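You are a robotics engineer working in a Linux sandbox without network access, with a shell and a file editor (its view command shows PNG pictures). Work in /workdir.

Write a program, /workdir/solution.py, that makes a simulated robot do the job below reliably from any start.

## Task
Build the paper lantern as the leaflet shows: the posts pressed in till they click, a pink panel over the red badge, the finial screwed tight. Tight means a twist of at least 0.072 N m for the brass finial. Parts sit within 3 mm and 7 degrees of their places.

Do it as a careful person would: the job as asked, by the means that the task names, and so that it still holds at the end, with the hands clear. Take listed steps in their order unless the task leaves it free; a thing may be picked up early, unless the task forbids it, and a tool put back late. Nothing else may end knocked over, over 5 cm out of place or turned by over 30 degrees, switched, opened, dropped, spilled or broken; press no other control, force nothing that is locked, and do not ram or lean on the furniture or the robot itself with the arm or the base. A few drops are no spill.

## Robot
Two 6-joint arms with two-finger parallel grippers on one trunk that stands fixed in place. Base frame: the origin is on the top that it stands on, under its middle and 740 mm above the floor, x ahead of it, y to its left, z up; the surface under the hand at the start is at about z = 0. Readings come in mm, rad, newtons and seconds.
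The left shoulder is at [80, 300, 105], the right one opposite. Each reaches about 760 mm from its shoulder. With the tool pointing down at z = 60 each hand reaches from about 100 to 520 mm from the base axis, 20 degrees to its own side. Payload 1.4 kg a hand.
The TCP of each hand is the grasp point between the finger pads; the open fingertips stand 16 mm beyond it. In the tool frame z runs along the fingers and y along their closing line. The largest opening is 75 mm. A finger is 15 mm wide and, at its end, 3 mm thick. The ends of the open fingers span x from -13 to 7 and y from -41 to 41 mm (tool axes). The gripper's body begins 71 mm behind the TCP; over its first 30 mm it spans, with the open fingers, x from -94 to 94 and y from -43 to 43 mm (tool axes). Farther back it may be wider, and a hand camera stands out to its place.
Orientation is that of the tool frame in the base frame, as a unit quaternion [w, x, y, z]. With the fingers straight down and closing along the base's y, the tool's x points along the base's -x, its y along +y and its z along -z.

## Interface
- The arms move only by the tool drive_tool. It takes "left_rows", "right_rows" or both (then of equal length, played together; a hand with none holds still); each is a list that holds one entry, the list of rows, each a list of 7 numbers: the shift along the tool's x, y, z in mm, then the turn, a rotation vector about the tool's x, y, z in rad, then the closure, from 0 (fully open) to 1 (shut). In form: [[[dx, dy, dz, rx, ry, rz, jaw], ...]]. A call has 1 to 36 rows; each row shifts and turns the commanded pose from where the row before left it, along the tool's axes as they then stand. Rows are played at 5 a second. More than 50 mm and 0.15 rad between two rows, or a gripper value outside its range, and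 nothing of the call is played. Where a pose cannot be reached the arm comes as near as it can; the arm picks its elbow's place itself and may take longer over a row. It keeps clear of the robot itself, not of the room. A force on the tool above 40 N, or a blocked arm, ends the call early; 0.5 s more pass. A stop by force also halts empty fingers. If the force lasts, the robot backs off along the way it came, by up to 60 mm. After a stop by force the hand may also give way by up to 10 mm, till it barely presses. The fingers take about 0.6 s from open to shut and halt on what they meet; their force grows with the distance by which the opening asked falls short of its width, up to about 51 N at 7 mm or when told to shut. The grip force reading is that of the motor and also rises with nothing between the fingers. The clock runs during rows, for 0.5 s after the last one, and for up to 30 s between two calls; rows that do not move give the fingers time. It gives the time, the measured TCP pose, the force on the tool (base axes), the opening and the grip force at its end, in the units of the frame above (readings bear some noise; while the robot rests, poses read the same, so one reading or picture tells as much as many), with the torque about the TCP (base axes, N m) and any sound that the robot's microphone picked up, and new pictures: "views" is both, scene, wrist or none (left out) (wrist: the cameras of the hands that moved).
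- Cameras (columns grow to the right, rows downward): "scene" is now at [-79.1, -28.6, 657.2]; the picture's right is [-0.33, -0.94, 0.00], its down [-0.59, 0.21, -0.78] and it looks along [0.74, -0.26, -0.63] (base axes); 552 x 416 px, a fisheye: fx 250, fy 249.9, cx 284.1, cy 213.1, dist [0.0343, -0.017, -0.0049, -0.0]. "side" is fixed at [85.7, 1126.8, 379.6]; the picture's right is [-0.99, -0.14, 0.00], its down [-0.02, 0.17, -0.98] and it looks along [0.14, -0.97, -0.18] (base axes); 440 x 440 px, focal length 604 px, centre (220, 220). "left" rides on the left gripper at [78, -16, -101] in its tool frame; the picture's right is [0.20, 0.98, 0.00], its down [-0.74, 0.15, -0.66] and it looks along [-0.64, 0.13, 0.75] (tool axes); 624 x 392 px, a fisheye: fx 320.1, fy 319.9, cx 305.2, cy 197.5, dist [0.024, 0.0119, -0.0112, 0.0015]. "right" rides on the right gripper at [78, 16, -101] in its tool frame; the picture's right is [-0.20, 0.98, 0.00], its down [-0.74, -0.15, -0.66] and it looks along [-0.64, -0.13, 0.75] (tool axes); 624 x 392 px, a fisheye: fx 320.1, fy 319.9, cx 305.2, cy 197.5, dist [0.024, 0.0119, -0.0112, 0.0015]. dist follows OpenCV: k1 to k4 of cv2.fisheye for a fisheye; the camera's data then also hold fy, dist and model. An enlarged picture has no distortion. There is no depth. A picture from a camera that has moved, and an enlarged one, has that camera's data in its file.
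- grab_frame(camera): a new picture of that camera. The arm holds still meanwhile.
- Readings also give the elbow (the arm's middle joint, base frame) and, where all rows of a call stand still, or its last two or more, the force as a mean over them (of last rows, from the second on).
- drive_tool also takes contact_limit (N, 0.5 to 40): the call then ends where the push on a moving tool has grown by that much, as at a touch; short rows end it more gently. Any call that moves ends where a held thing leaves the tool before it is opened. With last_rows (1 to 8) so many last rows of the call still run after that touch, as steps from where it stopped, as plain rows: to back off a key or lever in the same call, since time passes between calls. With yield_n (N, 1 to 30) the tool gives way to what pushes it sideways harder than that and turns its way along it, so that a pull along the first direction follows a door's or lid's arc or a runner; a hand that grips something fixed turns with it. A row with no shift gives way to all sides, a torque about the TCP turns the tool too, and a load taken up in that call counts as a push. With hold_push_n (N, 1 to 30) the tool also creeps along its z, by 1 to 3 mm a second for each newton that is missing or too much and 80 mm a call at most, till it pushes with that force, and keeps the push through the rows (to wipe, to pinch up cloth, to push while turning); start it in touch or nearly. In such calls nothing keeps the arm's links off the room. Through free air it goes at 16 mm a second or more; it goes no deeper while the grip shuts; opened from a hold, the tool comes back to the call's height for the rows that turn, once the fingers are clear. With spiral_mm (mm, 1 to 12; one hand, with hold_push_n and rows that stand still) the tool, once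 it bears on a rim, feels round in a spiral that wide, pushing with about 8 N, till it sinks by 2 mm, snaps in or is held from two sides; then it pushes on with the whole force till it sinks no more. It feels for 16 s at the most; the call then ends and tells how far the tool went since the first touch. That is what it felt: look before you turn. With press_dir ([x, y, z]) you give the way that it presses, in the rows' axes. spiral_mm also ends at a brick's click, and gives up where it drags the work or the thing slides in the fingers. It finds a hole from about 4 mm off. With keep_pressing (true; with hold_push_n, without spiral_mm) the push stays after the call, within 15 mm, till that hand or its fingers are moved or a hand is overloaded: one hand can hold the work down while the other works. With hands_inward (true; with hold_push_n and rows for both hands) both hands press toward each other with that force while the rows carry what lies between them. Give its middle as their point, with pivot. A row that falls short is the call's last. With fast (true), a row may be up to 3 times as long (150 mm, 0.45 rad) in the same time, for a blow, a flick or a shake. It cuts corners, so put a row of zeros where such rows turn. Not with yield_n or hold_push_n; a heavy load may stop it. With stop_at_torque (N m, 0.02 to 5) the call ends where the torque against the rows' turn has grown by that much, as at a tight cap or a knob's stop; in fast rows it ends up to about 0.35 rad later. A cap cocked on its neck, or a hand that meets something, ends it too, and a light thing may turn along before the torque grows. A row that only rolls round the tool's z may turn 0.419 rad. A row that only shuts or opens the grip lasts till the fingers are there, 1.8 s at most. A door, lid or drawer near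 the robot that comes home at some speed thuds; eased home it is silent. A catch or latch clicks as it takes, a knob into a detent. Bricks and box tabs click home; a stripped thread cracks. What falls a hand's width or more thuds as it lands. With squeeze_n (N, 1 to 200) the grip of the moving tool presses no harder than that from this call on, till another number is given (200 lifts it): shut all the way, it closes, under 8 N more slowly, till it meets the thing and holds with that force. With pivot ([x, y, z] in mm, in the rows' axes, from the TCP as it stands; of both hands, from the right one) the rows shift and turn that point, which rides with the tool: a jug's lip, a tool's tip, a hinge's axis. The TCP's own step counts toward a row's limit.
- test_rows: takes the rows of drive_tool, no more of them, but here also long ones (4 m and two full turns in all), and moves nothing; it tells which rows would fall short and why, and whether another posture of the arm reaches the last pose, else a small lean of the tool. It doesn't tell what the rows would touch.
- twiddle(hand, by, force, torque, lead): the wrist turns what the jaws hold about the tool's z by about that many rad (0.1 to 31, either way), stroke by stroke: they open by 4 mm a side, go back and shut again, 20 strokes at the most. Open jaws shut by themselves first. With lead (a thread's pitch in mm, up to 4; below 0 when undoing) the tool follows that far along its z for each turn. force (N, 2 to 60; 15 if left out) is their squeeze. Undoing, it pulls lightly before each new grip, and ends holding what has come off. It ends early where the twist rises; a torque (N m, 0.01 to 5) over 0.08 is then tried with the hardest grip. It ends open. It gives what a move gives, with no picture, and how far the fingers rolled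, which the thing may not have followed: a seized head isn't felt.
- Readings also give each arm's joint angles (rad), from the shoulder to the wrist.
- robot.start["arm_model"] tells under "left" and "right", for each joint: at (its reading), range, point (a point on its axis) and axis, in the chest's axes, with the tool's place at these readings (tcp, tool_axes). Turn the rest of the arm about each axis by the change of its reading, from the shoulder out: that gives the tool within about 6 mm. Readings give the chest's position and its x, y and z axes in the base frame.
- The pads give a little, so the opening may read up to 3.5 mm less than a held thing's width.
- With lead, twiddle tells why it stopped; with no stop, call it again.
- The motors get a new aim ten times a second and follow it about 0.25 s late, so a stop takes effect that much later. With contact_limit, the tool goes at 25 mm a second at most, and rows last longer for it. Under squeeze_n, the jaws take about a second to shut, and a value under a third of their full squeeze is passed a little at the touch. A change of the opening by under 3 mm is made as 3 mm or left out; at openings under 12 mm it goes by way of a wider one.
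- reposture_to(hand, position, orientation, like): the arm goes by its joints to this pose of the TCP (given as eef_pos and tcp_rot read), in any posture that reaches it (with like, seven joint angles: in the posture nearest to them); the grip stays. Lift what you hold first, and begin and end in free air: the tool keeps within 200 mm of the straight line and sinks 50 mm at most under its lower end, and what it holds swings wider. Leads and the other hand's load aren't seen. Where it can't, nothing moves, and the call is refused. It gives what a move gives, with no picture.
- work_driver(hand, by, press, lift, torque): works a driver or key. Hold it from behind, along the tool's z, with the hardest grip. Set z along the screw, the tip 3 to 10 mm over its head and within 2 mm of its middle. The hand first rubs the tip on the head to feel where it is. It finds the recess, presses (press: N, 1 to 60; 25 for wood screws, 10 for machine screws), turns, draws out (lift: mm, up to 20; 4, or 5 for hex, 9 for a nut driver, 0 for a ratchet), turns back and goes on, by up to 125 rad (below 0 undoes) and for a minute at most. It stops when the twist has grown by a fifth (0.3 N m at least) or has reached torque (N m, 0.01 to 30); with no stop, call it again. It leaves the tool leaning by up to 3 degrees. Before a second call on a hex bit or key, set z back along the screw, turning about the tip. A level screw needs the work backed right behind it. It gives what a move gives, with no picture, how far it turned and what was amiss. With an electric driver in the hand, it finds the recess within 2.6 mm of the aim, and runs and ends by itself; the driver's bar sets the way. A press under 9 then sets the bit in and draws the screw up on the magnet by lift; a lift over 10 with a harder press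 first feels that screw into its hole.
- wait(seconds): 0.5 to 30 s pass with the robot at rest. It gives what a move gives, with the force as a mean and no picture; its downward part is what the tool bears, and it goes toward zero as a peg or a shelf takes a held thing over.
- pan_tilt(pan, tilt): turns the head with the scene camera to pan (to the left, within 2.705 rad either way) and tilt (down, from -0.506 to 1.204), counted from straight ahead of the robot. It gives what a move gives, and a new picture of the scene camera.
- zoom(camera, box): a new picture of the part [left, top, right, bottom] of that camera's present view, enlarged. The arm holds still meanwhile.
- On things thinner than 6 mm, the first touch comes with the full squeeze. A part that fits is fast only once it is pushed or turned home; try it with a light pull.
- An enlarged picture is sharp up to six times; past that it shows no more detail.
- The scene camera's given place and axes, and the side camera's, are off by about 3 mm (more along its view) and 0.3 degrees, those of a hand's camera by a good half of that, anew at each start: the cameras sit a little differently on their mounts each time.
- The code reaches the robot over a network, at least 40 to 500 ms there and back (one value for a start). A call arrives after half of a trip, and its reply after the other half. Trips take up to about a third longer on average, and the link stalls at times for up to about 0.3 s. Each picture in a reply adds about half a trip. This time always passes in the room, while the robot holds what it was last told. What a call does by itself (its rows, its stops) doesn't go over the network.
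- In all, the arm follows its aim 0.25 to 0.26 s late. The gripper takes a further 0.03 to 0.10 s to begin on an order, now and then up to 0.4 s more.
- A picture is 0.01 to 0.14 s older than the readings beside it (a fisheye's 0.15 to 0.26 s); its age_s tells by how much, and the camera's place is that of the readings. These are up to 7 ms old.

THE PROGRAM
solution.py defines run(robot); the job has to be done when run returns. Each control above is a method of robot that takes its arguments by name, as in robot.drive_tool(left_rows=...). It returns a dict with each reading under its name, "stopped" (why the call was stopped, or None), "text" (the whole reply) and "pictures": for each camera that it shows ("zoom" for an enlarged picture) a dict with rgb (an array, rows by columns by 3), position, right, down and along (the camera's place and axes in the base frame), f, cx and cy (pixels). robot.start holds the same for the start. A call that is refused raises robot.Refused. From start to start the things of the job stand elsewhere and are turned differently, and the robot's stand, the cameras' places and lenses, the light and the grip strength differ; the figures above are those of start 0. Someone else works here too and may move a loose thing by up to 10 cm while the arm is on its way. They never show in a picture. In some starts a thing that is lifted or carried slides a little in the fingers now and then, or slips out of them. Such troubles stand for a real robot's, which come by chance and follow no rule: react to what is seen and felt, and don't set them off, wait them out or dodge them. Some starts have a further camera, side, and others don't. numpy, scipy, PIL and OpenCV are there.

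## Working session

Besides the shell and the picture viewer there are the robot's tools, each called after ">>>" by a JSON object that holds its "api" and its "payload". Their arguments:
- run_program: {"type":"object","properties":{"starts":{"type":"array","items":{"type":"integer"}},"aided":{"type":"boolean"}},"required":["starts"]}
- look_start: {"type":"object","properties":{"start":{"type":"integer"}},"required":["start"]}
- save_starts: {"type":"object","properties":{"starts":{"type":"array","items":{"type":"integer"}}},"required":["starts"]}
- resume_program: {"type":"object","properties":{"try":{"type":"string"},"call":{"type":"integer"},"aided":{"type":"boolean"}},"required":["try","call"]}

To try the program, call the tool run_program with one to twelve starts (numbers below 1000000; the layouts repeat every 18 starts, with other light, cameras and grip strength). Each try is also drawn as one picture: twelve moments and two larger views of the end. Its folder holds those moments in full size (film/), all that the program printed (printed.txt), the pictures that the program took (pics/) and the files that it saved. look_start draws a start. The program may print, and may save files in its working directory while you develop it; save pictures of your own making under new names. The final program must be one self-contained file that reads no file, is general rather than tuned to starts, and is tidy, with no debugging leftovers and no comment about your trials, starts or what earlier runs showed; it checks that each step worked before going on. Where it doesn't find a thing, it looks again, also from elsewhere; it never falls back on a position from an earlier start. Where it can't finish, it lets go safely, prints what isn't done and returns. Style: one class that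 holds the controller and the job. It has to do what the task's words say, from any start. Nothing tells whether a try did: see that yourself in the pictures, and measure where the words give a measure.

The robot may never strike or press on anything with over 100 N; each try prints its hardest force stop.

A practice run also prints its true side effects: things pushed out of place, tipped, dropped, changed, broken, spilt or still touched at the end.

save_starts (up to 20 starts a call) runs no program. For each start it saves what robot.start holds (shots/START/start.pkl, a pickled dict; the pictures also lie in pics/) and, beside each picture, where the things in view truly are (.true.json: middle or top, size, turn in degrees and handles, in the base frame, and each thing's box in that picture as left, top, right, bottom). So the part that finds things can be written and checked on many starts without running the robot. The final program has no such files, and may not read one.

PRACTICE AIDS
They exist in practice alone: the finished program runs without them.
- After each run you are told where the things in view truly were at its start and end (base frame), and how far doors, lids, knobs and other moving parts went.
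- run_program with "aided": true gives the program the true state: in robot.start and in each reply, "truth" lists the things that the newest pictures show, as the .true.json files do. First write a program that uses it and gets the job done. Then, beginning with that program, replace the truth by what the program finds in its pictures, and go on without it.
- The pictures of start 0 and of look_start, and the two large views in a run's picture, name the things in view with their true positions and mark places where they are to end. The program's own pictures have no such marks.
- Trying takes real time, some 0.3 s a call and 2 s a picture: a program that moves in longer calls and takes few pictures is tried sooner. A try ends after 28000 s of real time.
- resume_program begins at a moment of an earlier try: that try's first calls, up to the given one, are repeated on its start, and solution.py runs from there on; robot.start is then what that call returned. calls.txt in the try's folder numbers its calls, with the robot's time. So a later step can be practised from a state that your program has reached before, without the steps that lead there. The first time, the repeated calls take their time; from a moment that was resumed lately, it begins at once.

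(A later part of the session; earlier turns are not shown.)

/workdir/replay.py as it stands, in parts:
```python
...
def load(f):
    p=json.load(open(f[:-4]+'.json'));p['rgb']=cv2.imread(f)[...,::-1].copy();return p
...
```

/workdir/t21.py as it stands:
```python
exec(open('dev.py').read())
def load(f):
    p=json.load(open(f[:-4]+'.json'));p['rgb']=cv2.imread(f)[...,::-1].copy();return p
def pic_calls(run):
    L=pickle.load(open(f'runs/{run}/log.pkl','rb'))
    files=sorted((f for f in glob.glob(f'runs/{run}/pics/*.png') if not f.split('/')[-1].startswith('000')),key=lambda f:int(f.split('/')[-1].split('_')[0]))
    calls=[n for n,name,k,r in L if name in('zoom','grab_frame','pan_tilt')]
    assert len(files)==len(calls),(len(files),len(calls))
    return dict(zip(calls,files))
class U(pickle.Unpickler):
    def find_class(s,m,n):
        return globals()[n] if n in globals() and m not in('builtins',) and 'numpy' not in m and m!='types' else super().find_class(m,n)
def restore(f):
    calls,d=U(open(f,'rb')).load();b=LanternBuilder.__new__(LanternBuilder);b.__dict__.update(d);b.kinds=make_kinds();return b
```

>>> {"api": "run_program", "payload": {"starts": [2016,2017,2018,2019,2020,2021,2022,2023,2024,2025,2026,2027], "aided": false}}

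```text
start 2016: the program ran to its end; ended at 1193 s after 584 calls; force stops 0; side effects: none; picture: runs/041_start2016/film.png
truly, at the start (base frame, mm): lantern base middle [268.0, -136.0, 13.0], turned -97.0 degrees; lantern panel middle [210.0, 110.0, 63.0], turned -82.0 degrees; lantern panel middle [349.0, 130.0, 63.0], turned -82.0 degrees; lantern panel middle [280.0, 120.0, 63.0], turned -82.0 degrees; lantern panel middle [418.0, 141.0, 63.0], turned -82.0 degrees; battery tea light middle [474.0, -384.0, 32.0], turned -89.0 degrees; top frame middle [232.0, -405.0, 39.0], turned -56.0 degrees; lantern roof middle [407.0, -483.0, 34.0], turned -170.0 degrees; lantern post middle [225.0, -1.0, 77.0], turned -82.0 degrees; lantern post middle [294.0, 9.0, 77.0], turned -82.0 degrees; lantern post middle [363.0, 19.0, 77.0], turned -82.0 degrees; lantern post middle [433.0, 30.0, 77.0], turned -82.0 degrees; brass finial middle [403.0, -665.0, 12.0], turned -108.0 degrees; tea towel middle [326.0, 367.0, 21.0], its own corners [[207.0, 438.0, 7.0], [207.0, 282.0, 19.0], [443.0, 296.0, 7.0], [443.0, 437.0, 7.0]], 32% lying open; linen tray middle [325.0, 365.0, 20.0], turned -90.0 degrees; teapot lid middle [646.0, 297.0, 129.0], turned -70.0 degrees
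truly, at the end (base frame, mm): lantern base middle [266.0, -138.0, 13.0], turned -102.0 degrees; lantern panel middle [308.0, -148.0, 81.0], turned -101.0 degrees; lantern panel middle [274.0, -96.0, 81.0], turned 168.0 degrees; lantern panel middle [224.0, -130.0, 81.0], turned -102.0 degrees; lantern panel middle [257.0, -180.0, 81.0], turned 168.0 degrees; battery tea light middle [266.0, -138.0, 38.0], turned 34.0 degrees; top frame middle [266.0, -138.0, 169.0], turned 77.0 degrees; lantern roof middle [267.0, -139.0, 167.0], turned 167.0 degrees; lantern post middle [317.0, -105.0, 81.0], turned 168.0 degrees; lantern post middle [215.0, -172.0, 81.0], turned -102.0 degrees; lantern post middle [233.0, -88.0, 81.0], turned -12.0 degrees; lantern post middle [299.0, -189.0, 81.0], turned -102.0 degrees; brass finial middle [266.0, -138.0, 207.0], turned -145.0 degrees
The lantern is built.

start 2017: the program ran to its end; ended at 958 s after 515 calls; force stops 0; side effects: none; picture: runs/041_start2017/film.png
truly, at the start (base frame, mm): lantern base middle [309.0, -114.0, 13.0], turned -90.0 degrees; lantern panel middle [220.0, 161.0, 63.0], turned -89.0 degrees; lantern panel middle [360.0, 164.0, 63.0], turned -89.0 degrees; lantern panel middle [290.0, 162.0, 63.0], turned -89.0 degrees; lantern panel middle [430.0, 166.0, 63.0], turned -89.0 degrees; battery tea light middle [274.0, -531.0, 29.0], turned 160.0 degrees; top frame middle [230.0, -364.0, 39.0], turned 148.0 degrees; lantern roof middle [405.0, -341.0, 34.0], turned 95.0 degrees; lantern post middle [220.0, 49.0, 77.0], turned -89.0 degrees; lantern post middle [290.0, 50.0, 77.0], turned -89.0 degrees; lantern post middle [360.0, 52.0, 77.0], turned -89.0 degrees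; lantern post middle [430.0, 54.0, 77.0], turned -89.0 degrees; brass finial middle [76.0, -508.0, 12.0], turned -29.0 degrees; roof board middle [355.0, -400.0, 4.0], turned -90.0 degrees; tea towel middle [326.0, 417.0, 21.0], its own corners [[207.0, 488.0, 7.0], [207.0, 332.0, 19.0], [443.0, 346.0, 7.0], [443.0, 487.0, 7.0]], 32% lying open; linen tray middle [325.0, 415.0, 20.0], turned -90.0 degrees
truly, at the end (base frame, mm): lantern base middle [309.0, -114.0, 13.0], turned -92.0 degrees; lantern panel middle [352.0, -116.0, 81.0], turned -91.0 degrees; lantern panel middle [310.0, -72.0, 81.0], turned 178.0 degrees; lantern panel middle [266.0, -114.0, 81.0], turned -92.0 degrees; lantern panel middle [307.0, -158.0, 81.0], turned 179.0 degrees; top frame middle [309.0, -114.0, 169.0], turned -93.0 degrees; lantern roof middle [309.0, -114.0, 167.0], turned 87.0 degrees; lantern post middle [353.0, -72.0, 81.0], turned 178.0 degrees; lantern post middle [267.0, -70.0, 81.0], turned -92.0 degrees; lantern post middle [265.0, -156.0, 81.0], turned 178.0 degrees; lantern post middle [351.0, -158.0, 81.0], turned -92.0 degrees; brass finial middle [309.0, -114.0, 207.0], turned 147.0 degrees; roof board middle [355.0, -400.0, 4.0], turned -90.0 degrees
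The lantern is built.

start 2018: the program ran to its end; ended at 1157 s after 547 calls; force stops 0; side effects: none; picture: runs/041_start2018/film.png
truly, at the start (base frame, mm): lantern base middle [267.0, -99.0, 13.0], turned -89.0 degrees; lantern panel middle [239.0, 197.0, 63.0], turned -92.0 degrees; lantern panel middle [379.0, 191.0, 63.0], turned -92.0 degrees; lantern panel middle [309.0, 194.0, 63.0], turned -92.0 degrees; lantern panel middle [448.0, 189.0, 63.0], turned -92.0 degrees; battery tea light middle [289.0, -569.0, 24.0], turned 51.0 degrees; top frame middle [254.0, -338.0, 39.0], turned -79.0 degrees; lantern roof middle [430.0, -355.0, 34.0], turned -90.0 degrees; lantern post middle [232.0, 85.0, 77.0], turned -92.0 degrees; lantern post middle [302.0, 82.0, 77.0], turned -92.0 degrees; lantern post middle [372.0, 80.0, 77.0], turned -92.0 degrees; lantern post middle [442.0, 77.0, 77.0], turned -92.0 degrees; brass finial middle [387.0, -565.0, 12.0], turned 151.0 degrees; post board middle [340.0, 153.0, 13.0], turned -92.0 degrees; roof board middle [355.0, -400.0, 4.0], turned -90.0 degrees; tea towel middle [326.0, 417.0, 21.0], its own corners [[207.0, 488.0, 7.0], [207.0, 332.0, 19.0], [443.0, 346.0, 7.0], [443.0, 487.0, 7.0]], 32% lying open
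truly, at the end (base frame, mm): lantern base middle [267.0, -99.0, 13.0], turned -89.0 degrees; lantern panel middle [310.0, -98.0, 81.0], turned -89.0 degrees; lantern panel middle [267.0, -57.0, 81.0], turned -179.0 degrees; lantern panel middle [224.0, -100.0, 81.0], turned -89.0 degrees; lantern panel middle [268.0, -142.0, 81.0], turned -179.0 degrees; battery tea light middle [268.0, -99.0, 38.0], turned 143.0 degrees; top frame middle [267.0, -99.0, 169.0], turned -90.0 degrees; lantern roof middle [267.0, -99.0, 167.0], turned -90.0 degrees; lantern post middle [309.0, -55.0, 81.0], turned -179.0 degrees; lantern post middle [225.0, -143.0, 81.0], turned -179.0 degrees; lantern post middle [311.0, -141.0, 81.0], turned -179.0 degrees; lantern post middle [224.0, -57.0, 81.0], turned -179.0 degrees; brass finial middle [267.0, -99.0, 207.0], turned -88.0 degrees; tea towel middle [326.0, 417.0, 21.0], its own corners [[207.0, 488.0, 7.0], [207.0, 332.0, 19.0], [443.0, 346.0, 7.0], [443.0, 487.0, 7.0]], 32% lying open; linen tray middle [325.0, 415.0, 20.0], turned -90.0 degrees; roof board middle [355.0, -400.0, 4.0], turned -90.0 degrees
The lantern is built.

start 2019: the program ran to its end; ended at 1141 s after 583 calls; force stops 0; side effects: none; picture: runs/041_start2019/film.png
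truly, at the start (base frame, mm): lantern base middle [307.0, 212.0, 13.0], turned -92.0 degrees; lantern panel middle [229.0, 543.0, 63.0], turned -102.0 degrees; lantern panel middle [366.0, 514.0, 63.0], turned -102.0 degrees; lantern panel middle [297.0, 529.0, 63.0], turned -102.0 degrees; lantern panel middle [434.0, 500.0, 63.0], turned -102.0 degrees; battery tea light middle [321.0, -237.0, 24.0], turned -76.0 degrees; top frame middle [159.0, -18.0, 36.0], turned -71.0 degrees; lantern roof middle [430.0, -5.0, 34.0], turned -90.0 degrees; lantern post middle [204.0, 434.0, 77.0], turned -102.0 degrees; lantern post middle [272.0, 420.0, 77.0], turned -102.0 degrees; lantern post middle [341.0, 405.0, 77.0], turned -102.0 degrees; lantern post middle [409.0, 391.0, 77.0], turned -102.0 degrees; brass finial middle [423.0, -215.0, 12.0], turned 34.0 degrees; tea towel middle [326.0, 767.0, 21.0], its own corners [[207.0, 838.0, 7.0], [207.0, 682.0, 19.0], [443.0, 696.0, 7.0], [443.0, 837.0, 7.0]], 32% lying open; post board middle [321.0, 483.0, 13.0], turned -102.0 degrees; linen tray middle [325.0, 765.0, 20.0], turned -90.0 degrees
truly, at the end (base frame, mm): lantern base middle [308.0, 211.0, 13.0], turned -92.0 degrees; lantern panel middle [265.0, 213.0, 81.0], turned 88.0 degrees; lantern panel middle [306.0, 168.0, 81.0], turned 178.0 degrees; lantern panel middle [351.0, 209.0, 81.0], turned 88.0 degrees; lantern panel middle [309.0, 255.0, 81.0], turned 178.0 degrees; battery tea light middle [308.0, 211.0, 38.0], turned -21.0 degrees; top frame middle [308.0, 211.0, 169.0], turned 87.0 degrees; lantern roof middle [309.0, 211.0, 167.0], turned -93.0 degrees; lantern post middle [350.0, 167.0, 81.0], turned 178.0 degrees; lantern post middle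 [353.0, 253.0, 81.0], turned -92.0 degrees; lantern post middle [264.0, 170.0, 81.0], turned -92.0 degrees; lantern post middle [267.0, 256.0, 81.0], turned -92.0 degrees; brass finial middle [308.0, 211.0, 207.0], turned 145.0 degrees; lid middle [630.0, -290.0, 88.0], turned -86.0 degrees; biscuit tin middle [630.0, -290.0, 43.0], turned -86.0 degrees; roof board middle [355.0, -50.0, 4.0], turned -90.0 degrees
the finial is not where it was
The lantern is built.

start 2020: the program ran to its end; ended at 1081 s after 562 calls; force stops 0; side effects: none; picture: runs/041_start2020/film.png
truly, at the start (base frame, mm): lantern base middle [277.0, -168.0, 13.0], turned -82.0 degrees; lantern panel middle [234.0, 116.0, 63.0], turned -96.0 degrees; lantern panel middle [373.0, 102.0, 63.0], turned -96.0 degrees; lantern panel middle [304.0, 109.0, 63.0], turned -96.0 degrees; lantern panel middle [443.0, 95.0, 63.0], turned -96.0 degrees; battery tea light middle [349.0, -667.0, 24.0], turned -109.0 degrees; top frame middle [199.0, -443.0, 39.0], turned -47.0 degrees; lantern roof middle [430.0, -405.0, 34.0], turned -90.0 degrees; lantern post middle [221.0, 5.0, 77.0], turned -96.0 degrees; lantern post middle [291.0, -2.0, 77.0], turned -96.0 degrees; lantern post middle [360.0, -9.0, 77.0], turned -96.0 degrees; lantern post middle [430.0, -16.0, 77.0], turned -96.0 degrees; brass finial middle [293.0, -565.0, 20.0], turned -74.0 degrees; tea towel middle [326.0, 367.0, 21.0], its own corners [[207.0, 438.0, 7.0], [207.0, 282.0, 19.0], [443.0, 296.0, 7.0], [443.0, 437.0, 7.0]], 32% lying open; linen tray middle [325.0, 365.0, 20.0], turned -90.0 degrees; roof board middle [355.0, -450.0, 4.0], turned -90.0 degrees
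truly, at the end (base frame, mm): lantern base middle [276.0, -168.0, 13.0], turned -83.0 degrees; lantern panel middle [234.0, -173.0, 81.0], turned -83.0 degrees; lantern panel middle [272.0, -125.0, 81.0], turned -173.0 degrees; lantern panel middle [319.0, -162.0, 81.0], turned -83.0 degrees; lantern panel middle [282.0, -210.0, 81.0], turned -173.0 degrees; battery tea light middle [276.0, -168.0, 38.0], turned -43.0 degrees; top frame middle [277.0, -168.0, 169.0], turned 96.0 degrees; lantern roof middle [277.0, -168.0, 167.0], turned -84.0 degrees; lantern post middle [314.0, -120.0, 81.0], turned -173.0 degrees; lantern post middle [229.0, -130.0, 81.0], turned -173.0 degrees; lantern post middle [239.0, -215.0, 81.0], turned -173.0 degrees; lantern post middle [324.0, -205.0, 81.0], turned -83.0 degrees; brass finial middle [277.0, -168.0, 207.0], turned 175.0 degrees; tea towel middle [326.0, 367.0, 21.0], its own corners [[207.0, 438.0, 7.0], [207.0, 282.0, 19.0], [443.0, 296.0, 7.0], [443.0, 437.0, 7.0]], 32% lying open; linen tray middle [325.0, 365.0, 20.0], turned -90.0 degrees
The lantern is built.

start 2021: the program ran to its end; ended at 1091 s after 564 calls; force stops 0; side effects: none; picture: runs/041_start2021/film.png
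truly, at the start (base frame, mm): lantern base middle [317.0, 249.0, 13.0], turned -88.0 degrees; lantern panel middle [240.0, 504.0, 63.0], turned -89.0 degrees; lantern panel middle [380.0, 507.0, 63.0], turned -89.0 degrees; lantern panel middle [310.0, 506.0, 63.0], turned -89.0 degrees; lantern panel middle [450.0, 508.0, 63.0], turned -89.0 degrees; battery tea light middle [461.0, -183.0, 28.0], turned -59.0 degrees; top frame middle [170.0, -24.0, 36.0], turned -93.0 degrees; lantern roof middle [346.0, 1.0, 34.0], turned 157.0 degrees; lantern post middle [241.0, 392.0, 77.0], turned -89.0 degrees; lantern post middle [311.0, 393.0, 77.0], turned -89.0 degrees; lantern post middle [381.0, 395.0, 77.0], turned -89.0 degrees; lantern post middle [451.0, 396.0, 77.0], turned -89.0 degrees; brass finial middle [492.0, -121.0, 20.0], turned -132.0 degrees; tea towel middle [326.0, 767.0, 21.0], its own corners [[207.0, 838.0, 7.0], [207.0, 682.0, 19.0], [443.0, 696.0, 7.0], [443.0, 837.0, 7.0]], 32% lying open; linen tray middle [325.0, 765.0, 20.0], turned -90.0 degrees; lid middle [630.0, -290.0, 88.0], turned -86.0 degrees
truly, at the end (base frame, mm): lantern base middle [315.0, 250.0, 13.0], turned -94.0 degrees; lantern panel middle [272.0, 252.0, 81.0], turned 87.0 degrees; lantern panel middle [313.0, 206.0, 81.0], turned 176.0 degrees; lantern panel middle [358.0, 247.0, 81.0], turned 87.0 degrees; lantern panel middle [317.0, 293.0, 81.0], turned 176.0 degrees; battery tea light middle [316.0, 249.0, 38.0], turned -8.0 degrees; top frame middle [315.0, 250.0, 169.0], turned 85.0 degrees; lantern roof middle [316.0, 249.0, 167.0], turned 175.0 degrees; lantern post middle [361.0, 290.0, 81.0], turned -94.0 degrees; lantern post middle [355.0, 204.0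, 81.0], turned -94.0 degrees; lantern post middle [270.0, 210.0, 81.0], turned -94.0 degrees; lantern post middle [275.0, 296.0, 81.0], turned -94.0 degrees; brass finial middle [315.0, 250.0, 207.0], turned 169.0 degrees; lid middle [630.0, -290.0, 88.0], turned -86.0 degrees; biscuit tin middle [630.0, -290.0, 43.0], turned -86.0 degrees; roof board middle [355.0, -50.0, 4.0], turned -90.0 degrees
The lantern is built.

start 2022: the program ran to its end; ended at 1065 s after 503 calls; force stops 0; side effects: none; picture: runs/041_start2022/film.png
truly, at the start (base frame, mm): lantern base middle [272.0, -164.0, 13.0], turned -75.0 degrees; lantern panel middle [213.0, 137.0, 63.0], turned -91.0 degrees; lantern panel middle [353.0, 135.0, 63.0], turned -91.0 degrees; lantern panel middle [283.0, 136.0, 63.0], turned -91.0 degrees; lantern panel middle [423.0, 134.0, 63.0], turned -91.0 degrees; battery tea light middle [194.0, -542.0, 29.0], turned -82.0 degrees; top frame middle [272.0, -405.0, 39.0], turned -90.0 degrees; lantern roof middle [492.0, -490.0, 34.0], turned 126.0 degrees; lantern post middle [210.0, 25.0, 77.0], turned -91.0 degrees; lantern post middle [280.0, 24.0, 77.0], turned -91.0 degrees; lantern post middle [350.0, 23.0, 77.0], turned -91.0 degrees; lantern post middle [420.0, 22.0, 77.0], turned -91.0 degrees; brass finial middle [287.0, -567.0, 20.0], turned 85.0 degrees; tea towel middle [326.0, 367.0, 21.0], its own corners [[207.0, 438.0, 7.0], [207.0, 282.0, 19.0], [443.0, 296.0, 7.0], [443.0, 437.0, 7.0]], 32% lying open; linen tray middle [325.0, 365.0, 20.0], turned -90.0 degrees; roof board middle [355.0, -450.0, 4.0], turned -90.0 degrees
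truly, at the end (base frame, mm): lantern base middle [272.0, -165.0, 13.0], turned -76.0 degrees; lantern panel middle [314.0, -154.0, 81.0], turned -76.0 degrees; lantern panel middle [261.0, -122.0, 81.0], turned -166.0 degrees; lantern panel middle [231.0, -174.0, 81.0], turned -76.0 degrees; lantern panel middle [283.0, -206.0, 81.0], turned -166.0 degrees; battery tea light middle [273.0, -165.0, 38.0], turned 39.0 degrees; top frame middle [272.0, -164.0, 169.0], turned -77.0 degrees; lantern roof middle [272.0, -166.0, 167.0], turned 103.0 degrees; lantern post middle [303.0, -112.0, 81.0], turned -166.0 degrees; lantern post middle [220.0, -133.0, 81.0], turned -166.0 degrees; lantern post middle [241.0, -217.0, 81.0], turned -166.0 degrees; lantern post middle [324.0, -196.0, 81.0], turned -76.0 degrees; brass finial middle [272.0, -164.0, 207.0], turned 148.0 degrees; tea towel middle [326.0, 367.0, 21.0], its own corners [[207.0, 438.0, 7.0], [207.0, 282.0, 19.0], [443.0, 296.0, 7.0], [443.0, 437.0, 7.0]], 32% lying open; linen tray middle [325.0, 365.0, 20.0], turned -90.0 degrees; teapot lid middle [646.0, 297.0, 129.0], turned -70.0 degrees
The lantern is built.

start 2023: the program ran to its end; ended at 1245 s after 534 calls; force stops 0; side effects: none; picture: runs/041_start2023/film.png
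truly, at the start (base frame, mm): lantern base middle [278.0, -99.0, 13.0], turned -76.0 degrees; lantern panel middle [212.0, 168.0, 63.0], turned -84.0 degrees; lantern panel middle [351.0, 184.0, 63.0], turned -84.0 degrees; lantern panel middle [281.0, 176.0, 63.0], turned -84.0 degrees; lantern panel middle [420.0, 192.0, 63.0], turned -84.0 degrees; battery tea light middle [131.0, -489.0, 24.0], turned 157.0 degrees; top frame middle [264.0, -347.0, 39.0], turned 71.0 degrees; lantern roof middle [430.0, -355.0, 34.0], turned -90.0 degrees; lantern post middle [222.0, 57.0, 77.0], turned -84.0 degrees; lantern post middle [292.0, 65.0, 77.0], turned -84.0 degrees; lantern post middle [362.0, 72.0, 77.0], turned -84.0 degrees; lantern post middle [431.0, 80.0, 77.0], turned -84.0 degrees; brass finial middle [394.0, -558.0, 12.0], turned 85.0 degrees; roof board middle [355.0, -400.0, 4.0], turned -90.0 degrees; tea towel middle [326.0, 417.0, 21.0], its own corners [[207.0, 488.0, 7.0], [207.0, 332.0, 19.0], [443.0, 346.0, 7.0], [443.0, 487.0, 7.0]], 32% lying open; linen tray middle [325.0, 415.0, 20.0], turned -90.0 degrees
truly, at the end (base frame, mm): lantern base middle [277.0, -101.0, 13.0], turned -83.0 degrees; lantern panel middle [234.0, -106.0, 81.0], turned -82.0 degrees; lantern panel middle [271.0, -57.0, 81.0], turned -173.0 degrees; lantern panel middle [320.0, -95.0, 81.0], turned -82.0 degrees; lantern panel middle [283.0, -144.0, 81.0], turned -173.0 degrees; battery tea light middle [278.0, -101.0, 38.0], turned -76.0 degrees; top frame middle [277.0, -100.0, 169.0], turned 96.0 degrees; lantern roof middle [277.0, -100.0, 167.0], turned -83.0 degrees; lantern post middle [315.0, -52.0, 81.0], turned -173.0 degrees; lantern post middle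 [240.0, -149.0, 81.0], turned -173.0 degrees; lantern post middle [325.0, -138.0, 81.0], turned -83.0 degrees; lantern post middle [229.0, -63.0, 81.0], turned -173.0 degrees; brass finial middle [277.0, -100.0, 207.0], turned 164.0 degrees; roof board middle [355.0, -400.0, 4.0], turned -90.0 degrees
The lantern is built.

start 2024: the simulator could not run this start; take another

start 2025: the simulator could not run this start; take another

start 2026: the program ran to its end; ended at 1179 s after 595 calls; force stops 0; side effects: none; picture: runs/041_start2026/film.png
truly, at the start (base frame, mm): lantern base middle [316.0, -50.0, 13.0], turned -96.0 degrees; lantern panel middle [236.0, 231.0, 63.0], turned -92.0 degrees; lantern panel middle [376.0, 226.0, 63.0], turned -92.0 degrees; lantern panel middle [307.0, 229.0, 63.0], turned -92.0 degrees; lantern panel middle [446.0, 224.0, 63.0], turned -92.0 degrees; battery tea light middle [357.0, -490.0, 27.0], turned -178.0 degrees; top frame middle [206.0, -320.0, 39.0], turned 87.0 degrees; lantern roof middle [430.0, -305.0, 34.0], turned -90.0 degrees; lantern post middle [230.0, 120.0, 77.0], turned -92.0 degrees; lantern post middle [300.0, 117.0, 77.0], turned -92.0 degrees; lantern post middle [370.0, 114.0, 77.0], turned -92.0 degrees; lantern post middle [440.0, 112.0, 77.0], turned -92.0 degrees; brass finial middle [218.0, -511.0, 12.0], turned -150.0 degrees; roof board middle [355.0, -350.0, 4.0], turned -90.0 degrees; post board middle [337.0, 188.0, 13.0], turned -92.0 degrees; tea towel middle [326.0, 467.0, 21.0], its own corners [[207.0, 538.0, 7.0], [207.0, 382.0, 19.0], [443.0, 396.0, 7.0], [443.0, 537.0, 7.0]], 32% lying open
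truly, at the end (base frame, mm): lantern base middle [316.0, -50.0, 13.0], turned -96.0 degrees; lantern panel middle [359.0, -55.0, 81.0], turned -96.0 degrees; lantern panel middle [312.0, -93.0, 81.0], turned -6.0 degrees; lantern panel middle [273.0, -46.0, 81.0], turned -96.0 degrees; lantern panel middle [320.0, -8.0, 81.0], turned -6.0 degrees; battery tea light middle [315.0, -51.0, 38.0], turned -124.0 degrees; top frame middle [316.0, -50.0, 169.0], turned 83.0 degrees; lantern roof middle [317.0, -51.0, 167.0], turned -7.0 degrees; lantern post middle [354.0, -98.0, 81.0], turned 174.0 degrees; lantern post middle [269.0, -88.0, 81.0], turned 174.0 degrees; lantern post middle [363.0, -12.0, 81.0], turned -96.0 degrees; lantern post middle [278.0, -3.0, 81.0], turned 174.0 degrees; brass finial middle [316.0, -50.0, 207.0], turned -119.0 degrees; roof board middle [355.0, -350.0, 4.0], turned -90.0 degrees; post board middle [338.0, 188.0, 13.0], turned -92.0 degrees; teapot lid middle [646.0, 397.0, 129.0], turned -70.0 degrees
the roof is not where it was
The lantern is built.

start 2027: the program ran to its end; ended at 1204 s after 569 calls; force stops 0; side effects: none; picture: runs/041_start2027/film.png
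truly, at the start (base frame, mm): lantern base middle [305.0, -133.0, 13.0], turned -115.0 degrees; lantern panel middle [221.0, 173.0, 63.0], turned -93.0 degrees; lantern panel middle [361.0, 166.0, 63.0], turned -93.0 degrees; lantern panel middle [291.0, 170.0, 63.0], turned -93.0 degrees; lantern panel middle [431.0, 162.0, 63.0], turned -93.0 degrees; battery tea light middle [291.0, -501.0, 32.0], turned -80.0 degrees; top frame middle [253.0, -363.0, 39.0], turned -112.0 degrees; lantern roof middle [430.0, -355.0, 34.0], turned -90.0 degrees; lantern post middle [213.0, 62.0, 77.0], turned -93.0 degrees; lantern post middle [283.0, 58.0, 77.0], turned -93.0 degrees; lantern post middle [353.0, 54.0, 77.0], turned -93.0 degrees; lantern post middle [423.0, 50.0, 77.0], turned -93.0 degrees; brass finial middle [368.0, -506.0, 20.0], turned -38.0 degrees; roof board middle [355.0, -400.0, 4.0], turned -90.0 degrees; tea towel middle [326.0, 417.0, 21.0], its own corners [[207.0, 488.0, 7.0], [207.0, 332.0, 19.0], [443.0, 346.0, 7.0], [443.0, 487.0, 7.0]], 32% lying open; linen tray middle [325.0, 415.0, 20.0], turned -90.0 degrees
truly, at the end (base frame, mm): lantern base middle [304.0, -133.0, 13.0], turned -119.0 degrees; lantern panel middle [342.0, -154.0, 81.0], turned -119.0 degrees; lantern panel middle [325.0, -96.0, 81.0], turned -29.0 degrees; lantern panel middle [267.0, -112.0, 81.0], turned -119.0 degrees; lantern panel middle [283.0, -171.0, 81.0], turned 151.0 degrees; top frame middle [304.0, -133.0, 169.0], turned -120.0 degrees; lantern roof middle [304.0, -133.0, 167.0], turned -29.0 degrees; lantern post middle [363.0, -117.0, 81.0], turned -119.0 degrees; lantern post middle [321.0, -192.0, 81.0], turned -119.0 degrees; lantern post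 middle [246.0, -150.0, 81.0], turned -119.0 degrees; lantern post middle [288.0, -75.0, 81.0], turned -119.0 degrees; brass finial middle [304.0, -133.0, 207.0], turned 47.0 degrees; tea towel middle [326.0, 417.0, 21.0], its own corners [[207.0, 488.0, 7.0], [207.0, 332.0, 19.0], [443.0, 346.0, 7.0], [443.0, 487.0, 7.0]], 32% lying open; linen tray middle [325.0, 415.0, 20.0], turned -90.0 degrees; roof board middle [355.0, -400.0, 4.0], turned -90.0 degrees; teapot lid middle [646.0, 347.0, 129.0], turned -70.0 degrees
the roof is not where it was
The lantern is built.
```

```bash
cd /workdir && cp solution.py old/solution_041.py; ls runs/041_start2016; cat runs/041_start2016/printed.txt; python - <<'E'
import glob,cv2,json,numpy as np
ims=[]
for d in sorted(glob.glob('runs/041_*')):
    fs=sorted(glob.glob(d+'/pics/*_zoom.png'),key=lambda f:int(f.split('/')[-1].split('_')[0]))
    fs=[f for f in fs if json.load(open(f[:-4]+'.json'))['position'][2]>550]
    if not fs:continue
    im=cv2.resize(cv2.imread(fs[-1]),(400,400));cv2.putText(im,d[-4:],(5,20),0,.7,(0,255,255),2);ims.append(im)
while len(ims)%4:ims.append(ims[0]*0)
cv2.imwrite('tmp/m.png',np.vstack([np.hstack(ims[i:i+4]) for i in range(0,len(ims),4)]))
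E
```

```text
calls.txt
film
film.png
pics
printed.txt
solution.py
The lantern is built.
```

View /workdir/tmp/m.png

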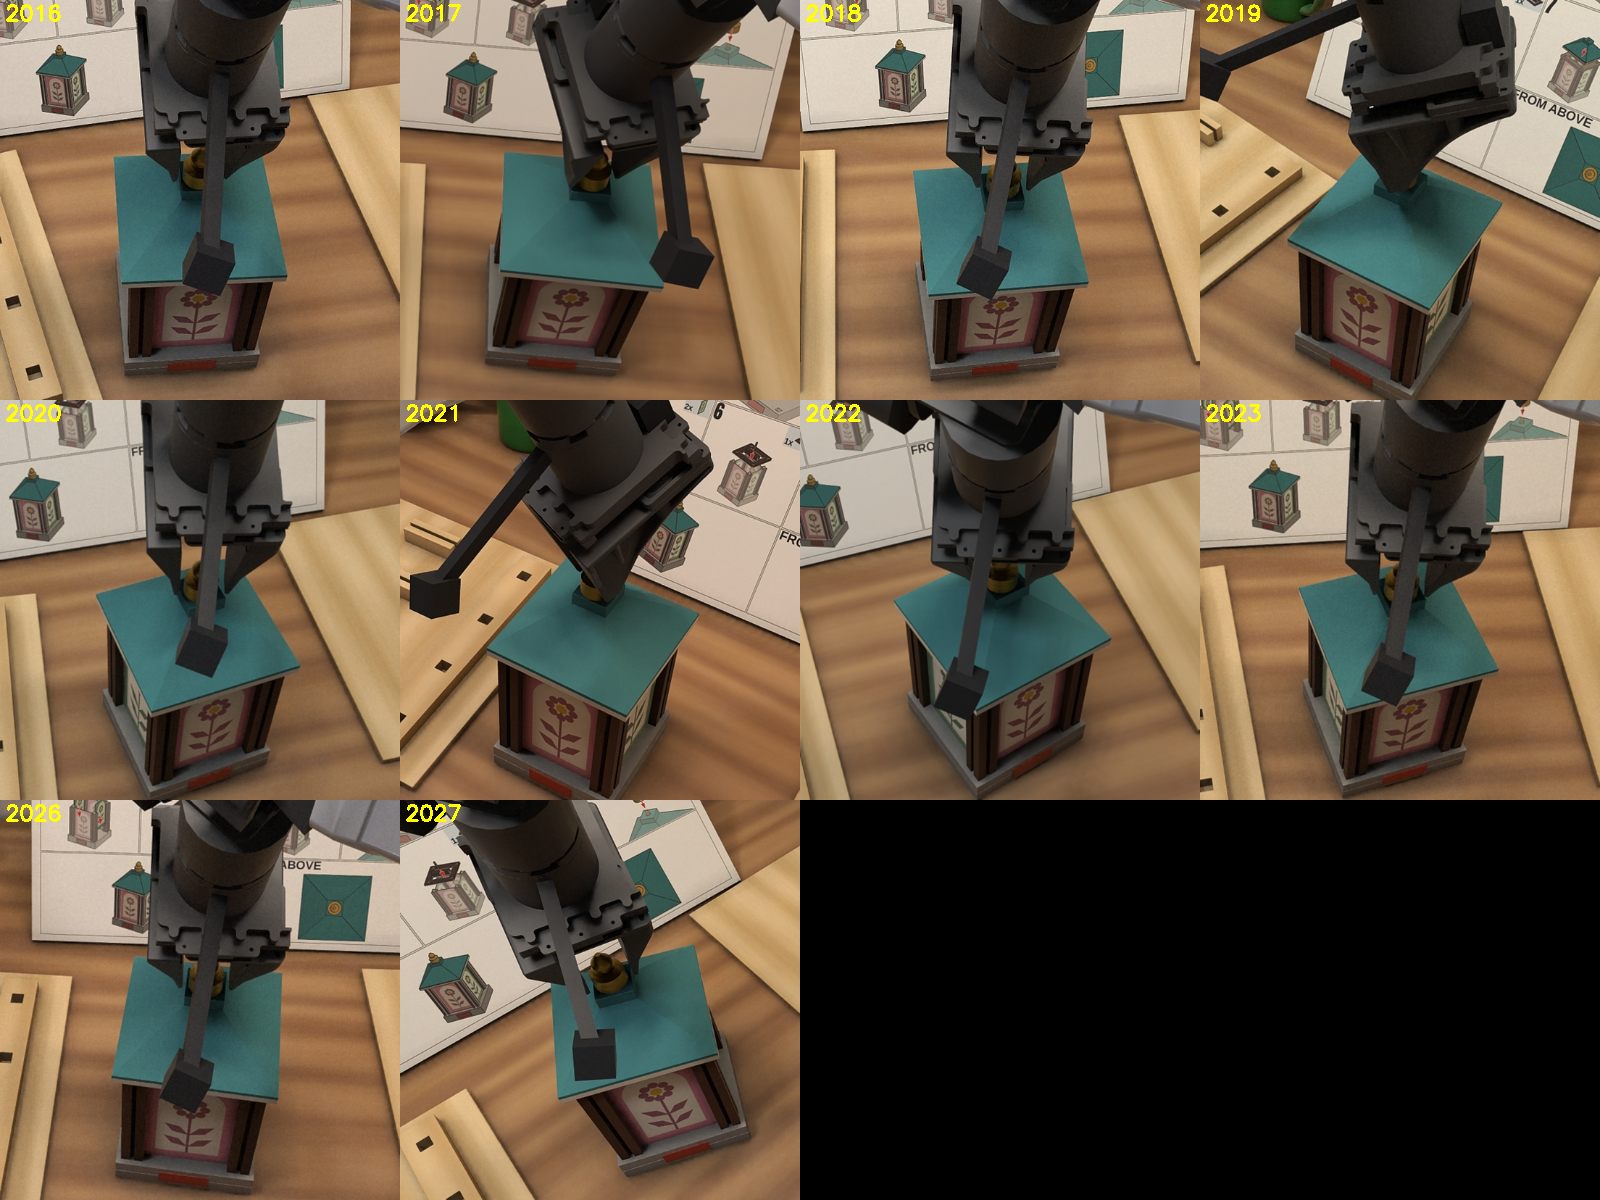

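View /workdir/runs/041_start2027/film.png

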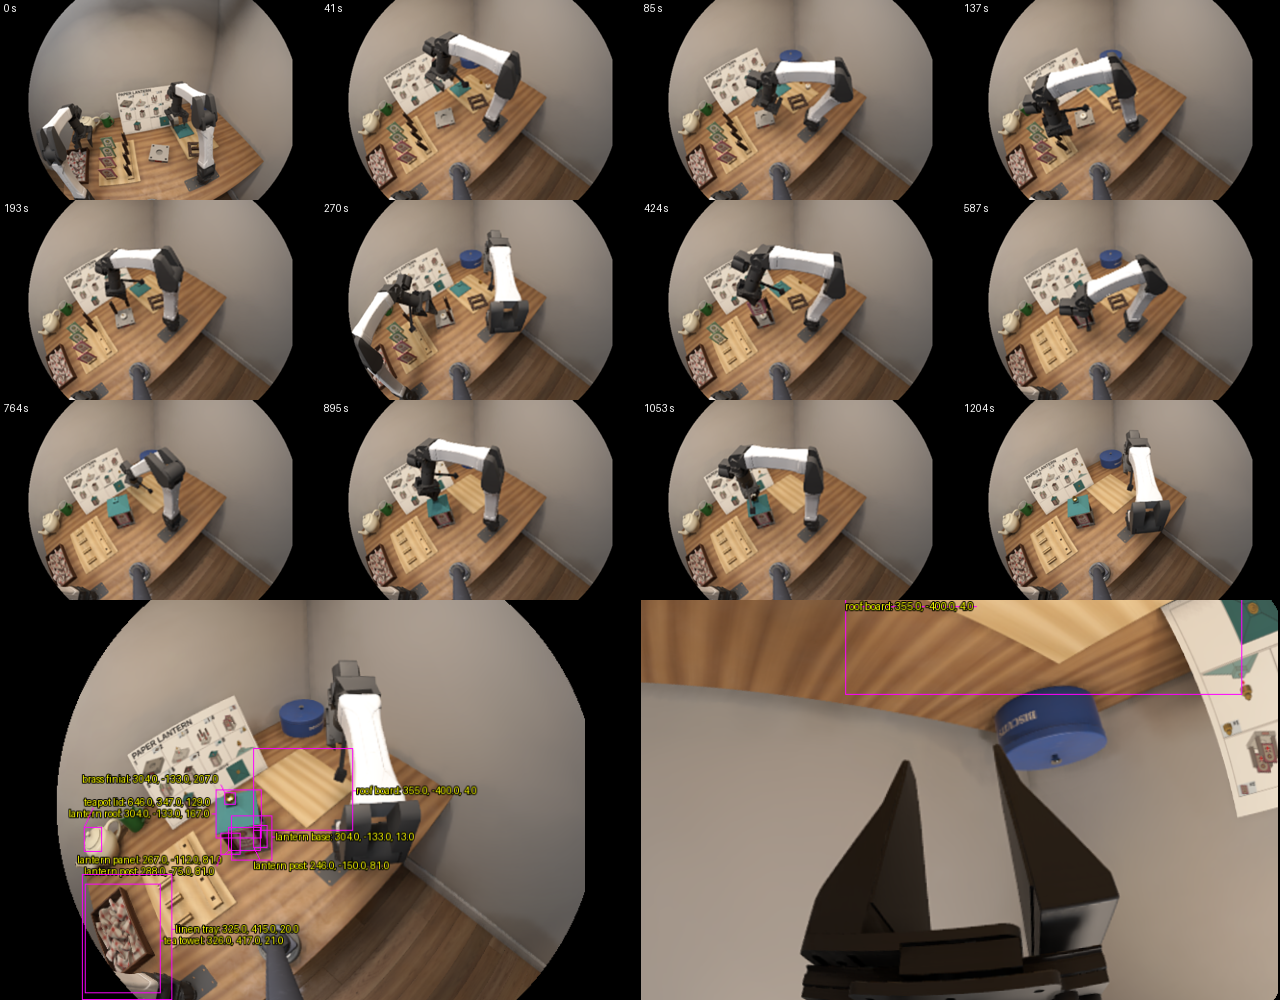

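```bash
cd /workdir && cat feas.py t41.py
```

```text
exec(open('t21.py').read())
import sys,copy
CAL=[]
for f in sorted(glob.glob('runs/031_*/ck_end.pkl')+glob.glob('runs/029_*/ck_end.pkl')):
    try:b=restore(f)
    except Exception as e:continue
    for a in b.arms.values():
        if a.calibrated:CAL.append((a.offset,a.sag,inv(ARM_FOOT[a.side])@a.foot.local))
if __name__=='__main__' and len(sys.argv)==1:
    for c in CAL:print(c[0]*1e3,gap(np.eye(4),c[2])*[1,1,1,1e3,1e3,1e3])
class Fake:
    start=pickle.load(open('shots/0/start.pkl','rb'))
KINDS=make_kinds()
def world(s,cal,rng=None,shift=0):
    global make_kinds
    make_kinds=lambda:KINDS
    Fake.start=pickle.load(open(f'shots/{s}/start.pkl','rb'))
    b=LanternBuilder(Fake);d={}
    for t in truth(s):d.setdefault(t['name'],[]).append(t)
    for k,a in enumerate(b.arms.values()):
        a.offset,a.sag,F=CAL[(cal+7*k)%len(CAL)];a.foot.local=ARM_FOOT[a.side]@F;a.calibrated=True
    def put(kind,name,z,dy=0):
        t=d[name][0];T=pose((*t['centre'][:2],t['centre'][2]-z),(0,0,(t['yaw']+dy)*DEG));b.add_part(kind,kind,T,np.zeros(6));return T
    put('base','lantern base',13);put('frame','top frame',31,90);R=put('roof','lantern roof',26);put('light','battery tea light',24)
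    t=d['battery tea light'][0];L=b.parts['light'];a=rng.uniform(0,6.3) if rng else 0
    if t['tilt']>3:
        u=np.array(t['centre'][:2])-d.get('roof board',[{'centre':R[:3,3]}])[0]['centre'][:2];a=np.arctan2(u[1],u[0])+(rng.normal()*.5 if rng else 0)
        L.local=pose(t['centre'])@spin(2,a)@spin(1,t['tilt']*DEG)@raised(-23.5)
    t=d['brass finial'][0]
    b.add_part('finial','finial',pose(t['centre'],(0,0,(rng.uniform(0,360) if rng else t['yaw'])*DEG))@spin(1,np.pi/2)@raised(-15),np.zeros(6))
    P=np.array([t['centre'] for t in d['lantern post']]);kit=pose((*P.mean(0)[:2],0),(0,0,(d['lantern post'][0]['yaw']+90)*DEG))
    b.add_node('kit',None,kit,np.zeros(6));b.left_bound=kit[1,3]+200;b.spare=R[:3,3].copy();b.spare[2]=8
    b.right_bound=min(b.right_bound,R[1,3]-290,*[b.where(k)[1,3]-120 for k in('light','finial','frame')])
    b.racks=[(kit@T,half) for T,half in [block(150,120,0,8,(0,72)),block(142,14,0,24)]+[block(11,34,0,27,(x,112)) for x in RACK_PLACES]]
    sorts=['pink panel']*2+['green panel']*2
    if rng:sorts=list(rng.permutation(sorts))
    for k,(x,sort) in enumerate(zip(RACK_PLACES,sorts),1):
        b.add_part(f'post {k}','post',pose((x,0,12)),np.zeros(6),'kit')
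        b.add_part(f'{sort} {k}','panel',pose((x,112,8),(0,0,-np.pi/2)),np.zeros(6),'kit').sort=str(sort)
    b.badge_seen=True
    return b
def walk(b):
    out=[]
    for sort,_ in STEPS:
        while b.open_seats(sort):
            if len(b.seated('post'))>2 and b.shifts<3:
                t0=time.process_time();p=b.plan_shift()
                if p:
                    out.append('SHIFT[%s %s%d z%.0f c%.0f cpu%.0f]'%(gap(b.where('base'),p.goal)[[0,1,5]].round(1),p.arm.side[0],np.arccos(-p.grip[2,2])/DEG+.5,p.grip[2,3],p.cost,time.process_time()-t0));b.parts['base'].local=p.goal;b.shifts+=1
            try:plan,part,seat=b.choose(sort)
            except Setback:
                out.append(sort[:5]+':FAIL');seat=b.open_seats(sort)[0];part=[p for p in b.parts.values() if p.sort==sort and p.parent!='base'][0]
            else:out.append('%s%d/%.0f'%(plan.arm.side[0],np.arccos(-plan.grip[2,2])/DEG+.5,plan.cost))
            part.seat=seat;b.attach(part,'base',seat,SEATED)
    return out
def walk_finial(b):
    out=[];part=b.parts['finial'];p=b.plan_stand_up(part)
    out.append('up:%s/%.0f'%(p.arm.side[0],p.cost) if p else 'up:FAIL')
    b.attach(part,None,pose(b.spare),np.zeros(6))
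    for st in b.plan_strokes():
        plan=b.plan(part,pose(b.on_rod(0)),Record(**{**vars(HOLDS['finial']),'tilts':[st.tilt]*3}),[st.arm.side])
        if plan:return out+['rod:%s%d/%.0f'%(st.arm.side[0],st.tilt,st.cost)]
    return out+['rod:FAIL']
def disturb(b,kind,rng):
    part=b.parts[kind];T0=part.local.copy()
    for _ in range(100):
        a=rng.uniform(0,2*np.pi);d=rng.uniform(40,100)*np.array([np.cos(a),np.sin(a),0])
        part.local=pose(d+T0[:3,3],(0,0,rng.uniform(-.3,.3)))@pose(-T0[:3,3])@T0
        balls=b.kinds[kind].balls;P=apply(part.local,balls[:,:3])
        blocks=b.obstacles([kind])[1:]+[block(60,60,0,100,(60,y)) for y in(-300,300)]
        if min((distance_to_block(P,*B)-balls[:,3]).min() for B in blocks)>8:return d
import sys
exec(open('feas.py').read())
n=bad=0
for rep in range(int(sys.argv[1]),int(sys.argv[2])):
  for s in range(18):
    rng=np.random.default_rng(s+100*rep);b=world(s,int(rng.integers(27)),rng);d=disturb(b,'base',rng);m=b.middle('base')[:2].round();t0=time.time()
    w=walk(b)+walk_finial(b);n+=1;bad+='FAIL' in ' '.join(w)
    worst=max([float(x.split('/')[1]) for x in w if '/' in x and ':' not in x] or [0])
    print(rep,s,m,'worst %.0f'%worst,'t%.0f'%(time.time()-t0),' '.join(w) if 'FAIL' in ' '.join(w) or 'SHIFT' in ' '.join(w) or worst>60 else '',flush=True)
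print(bad,'of',n)
```

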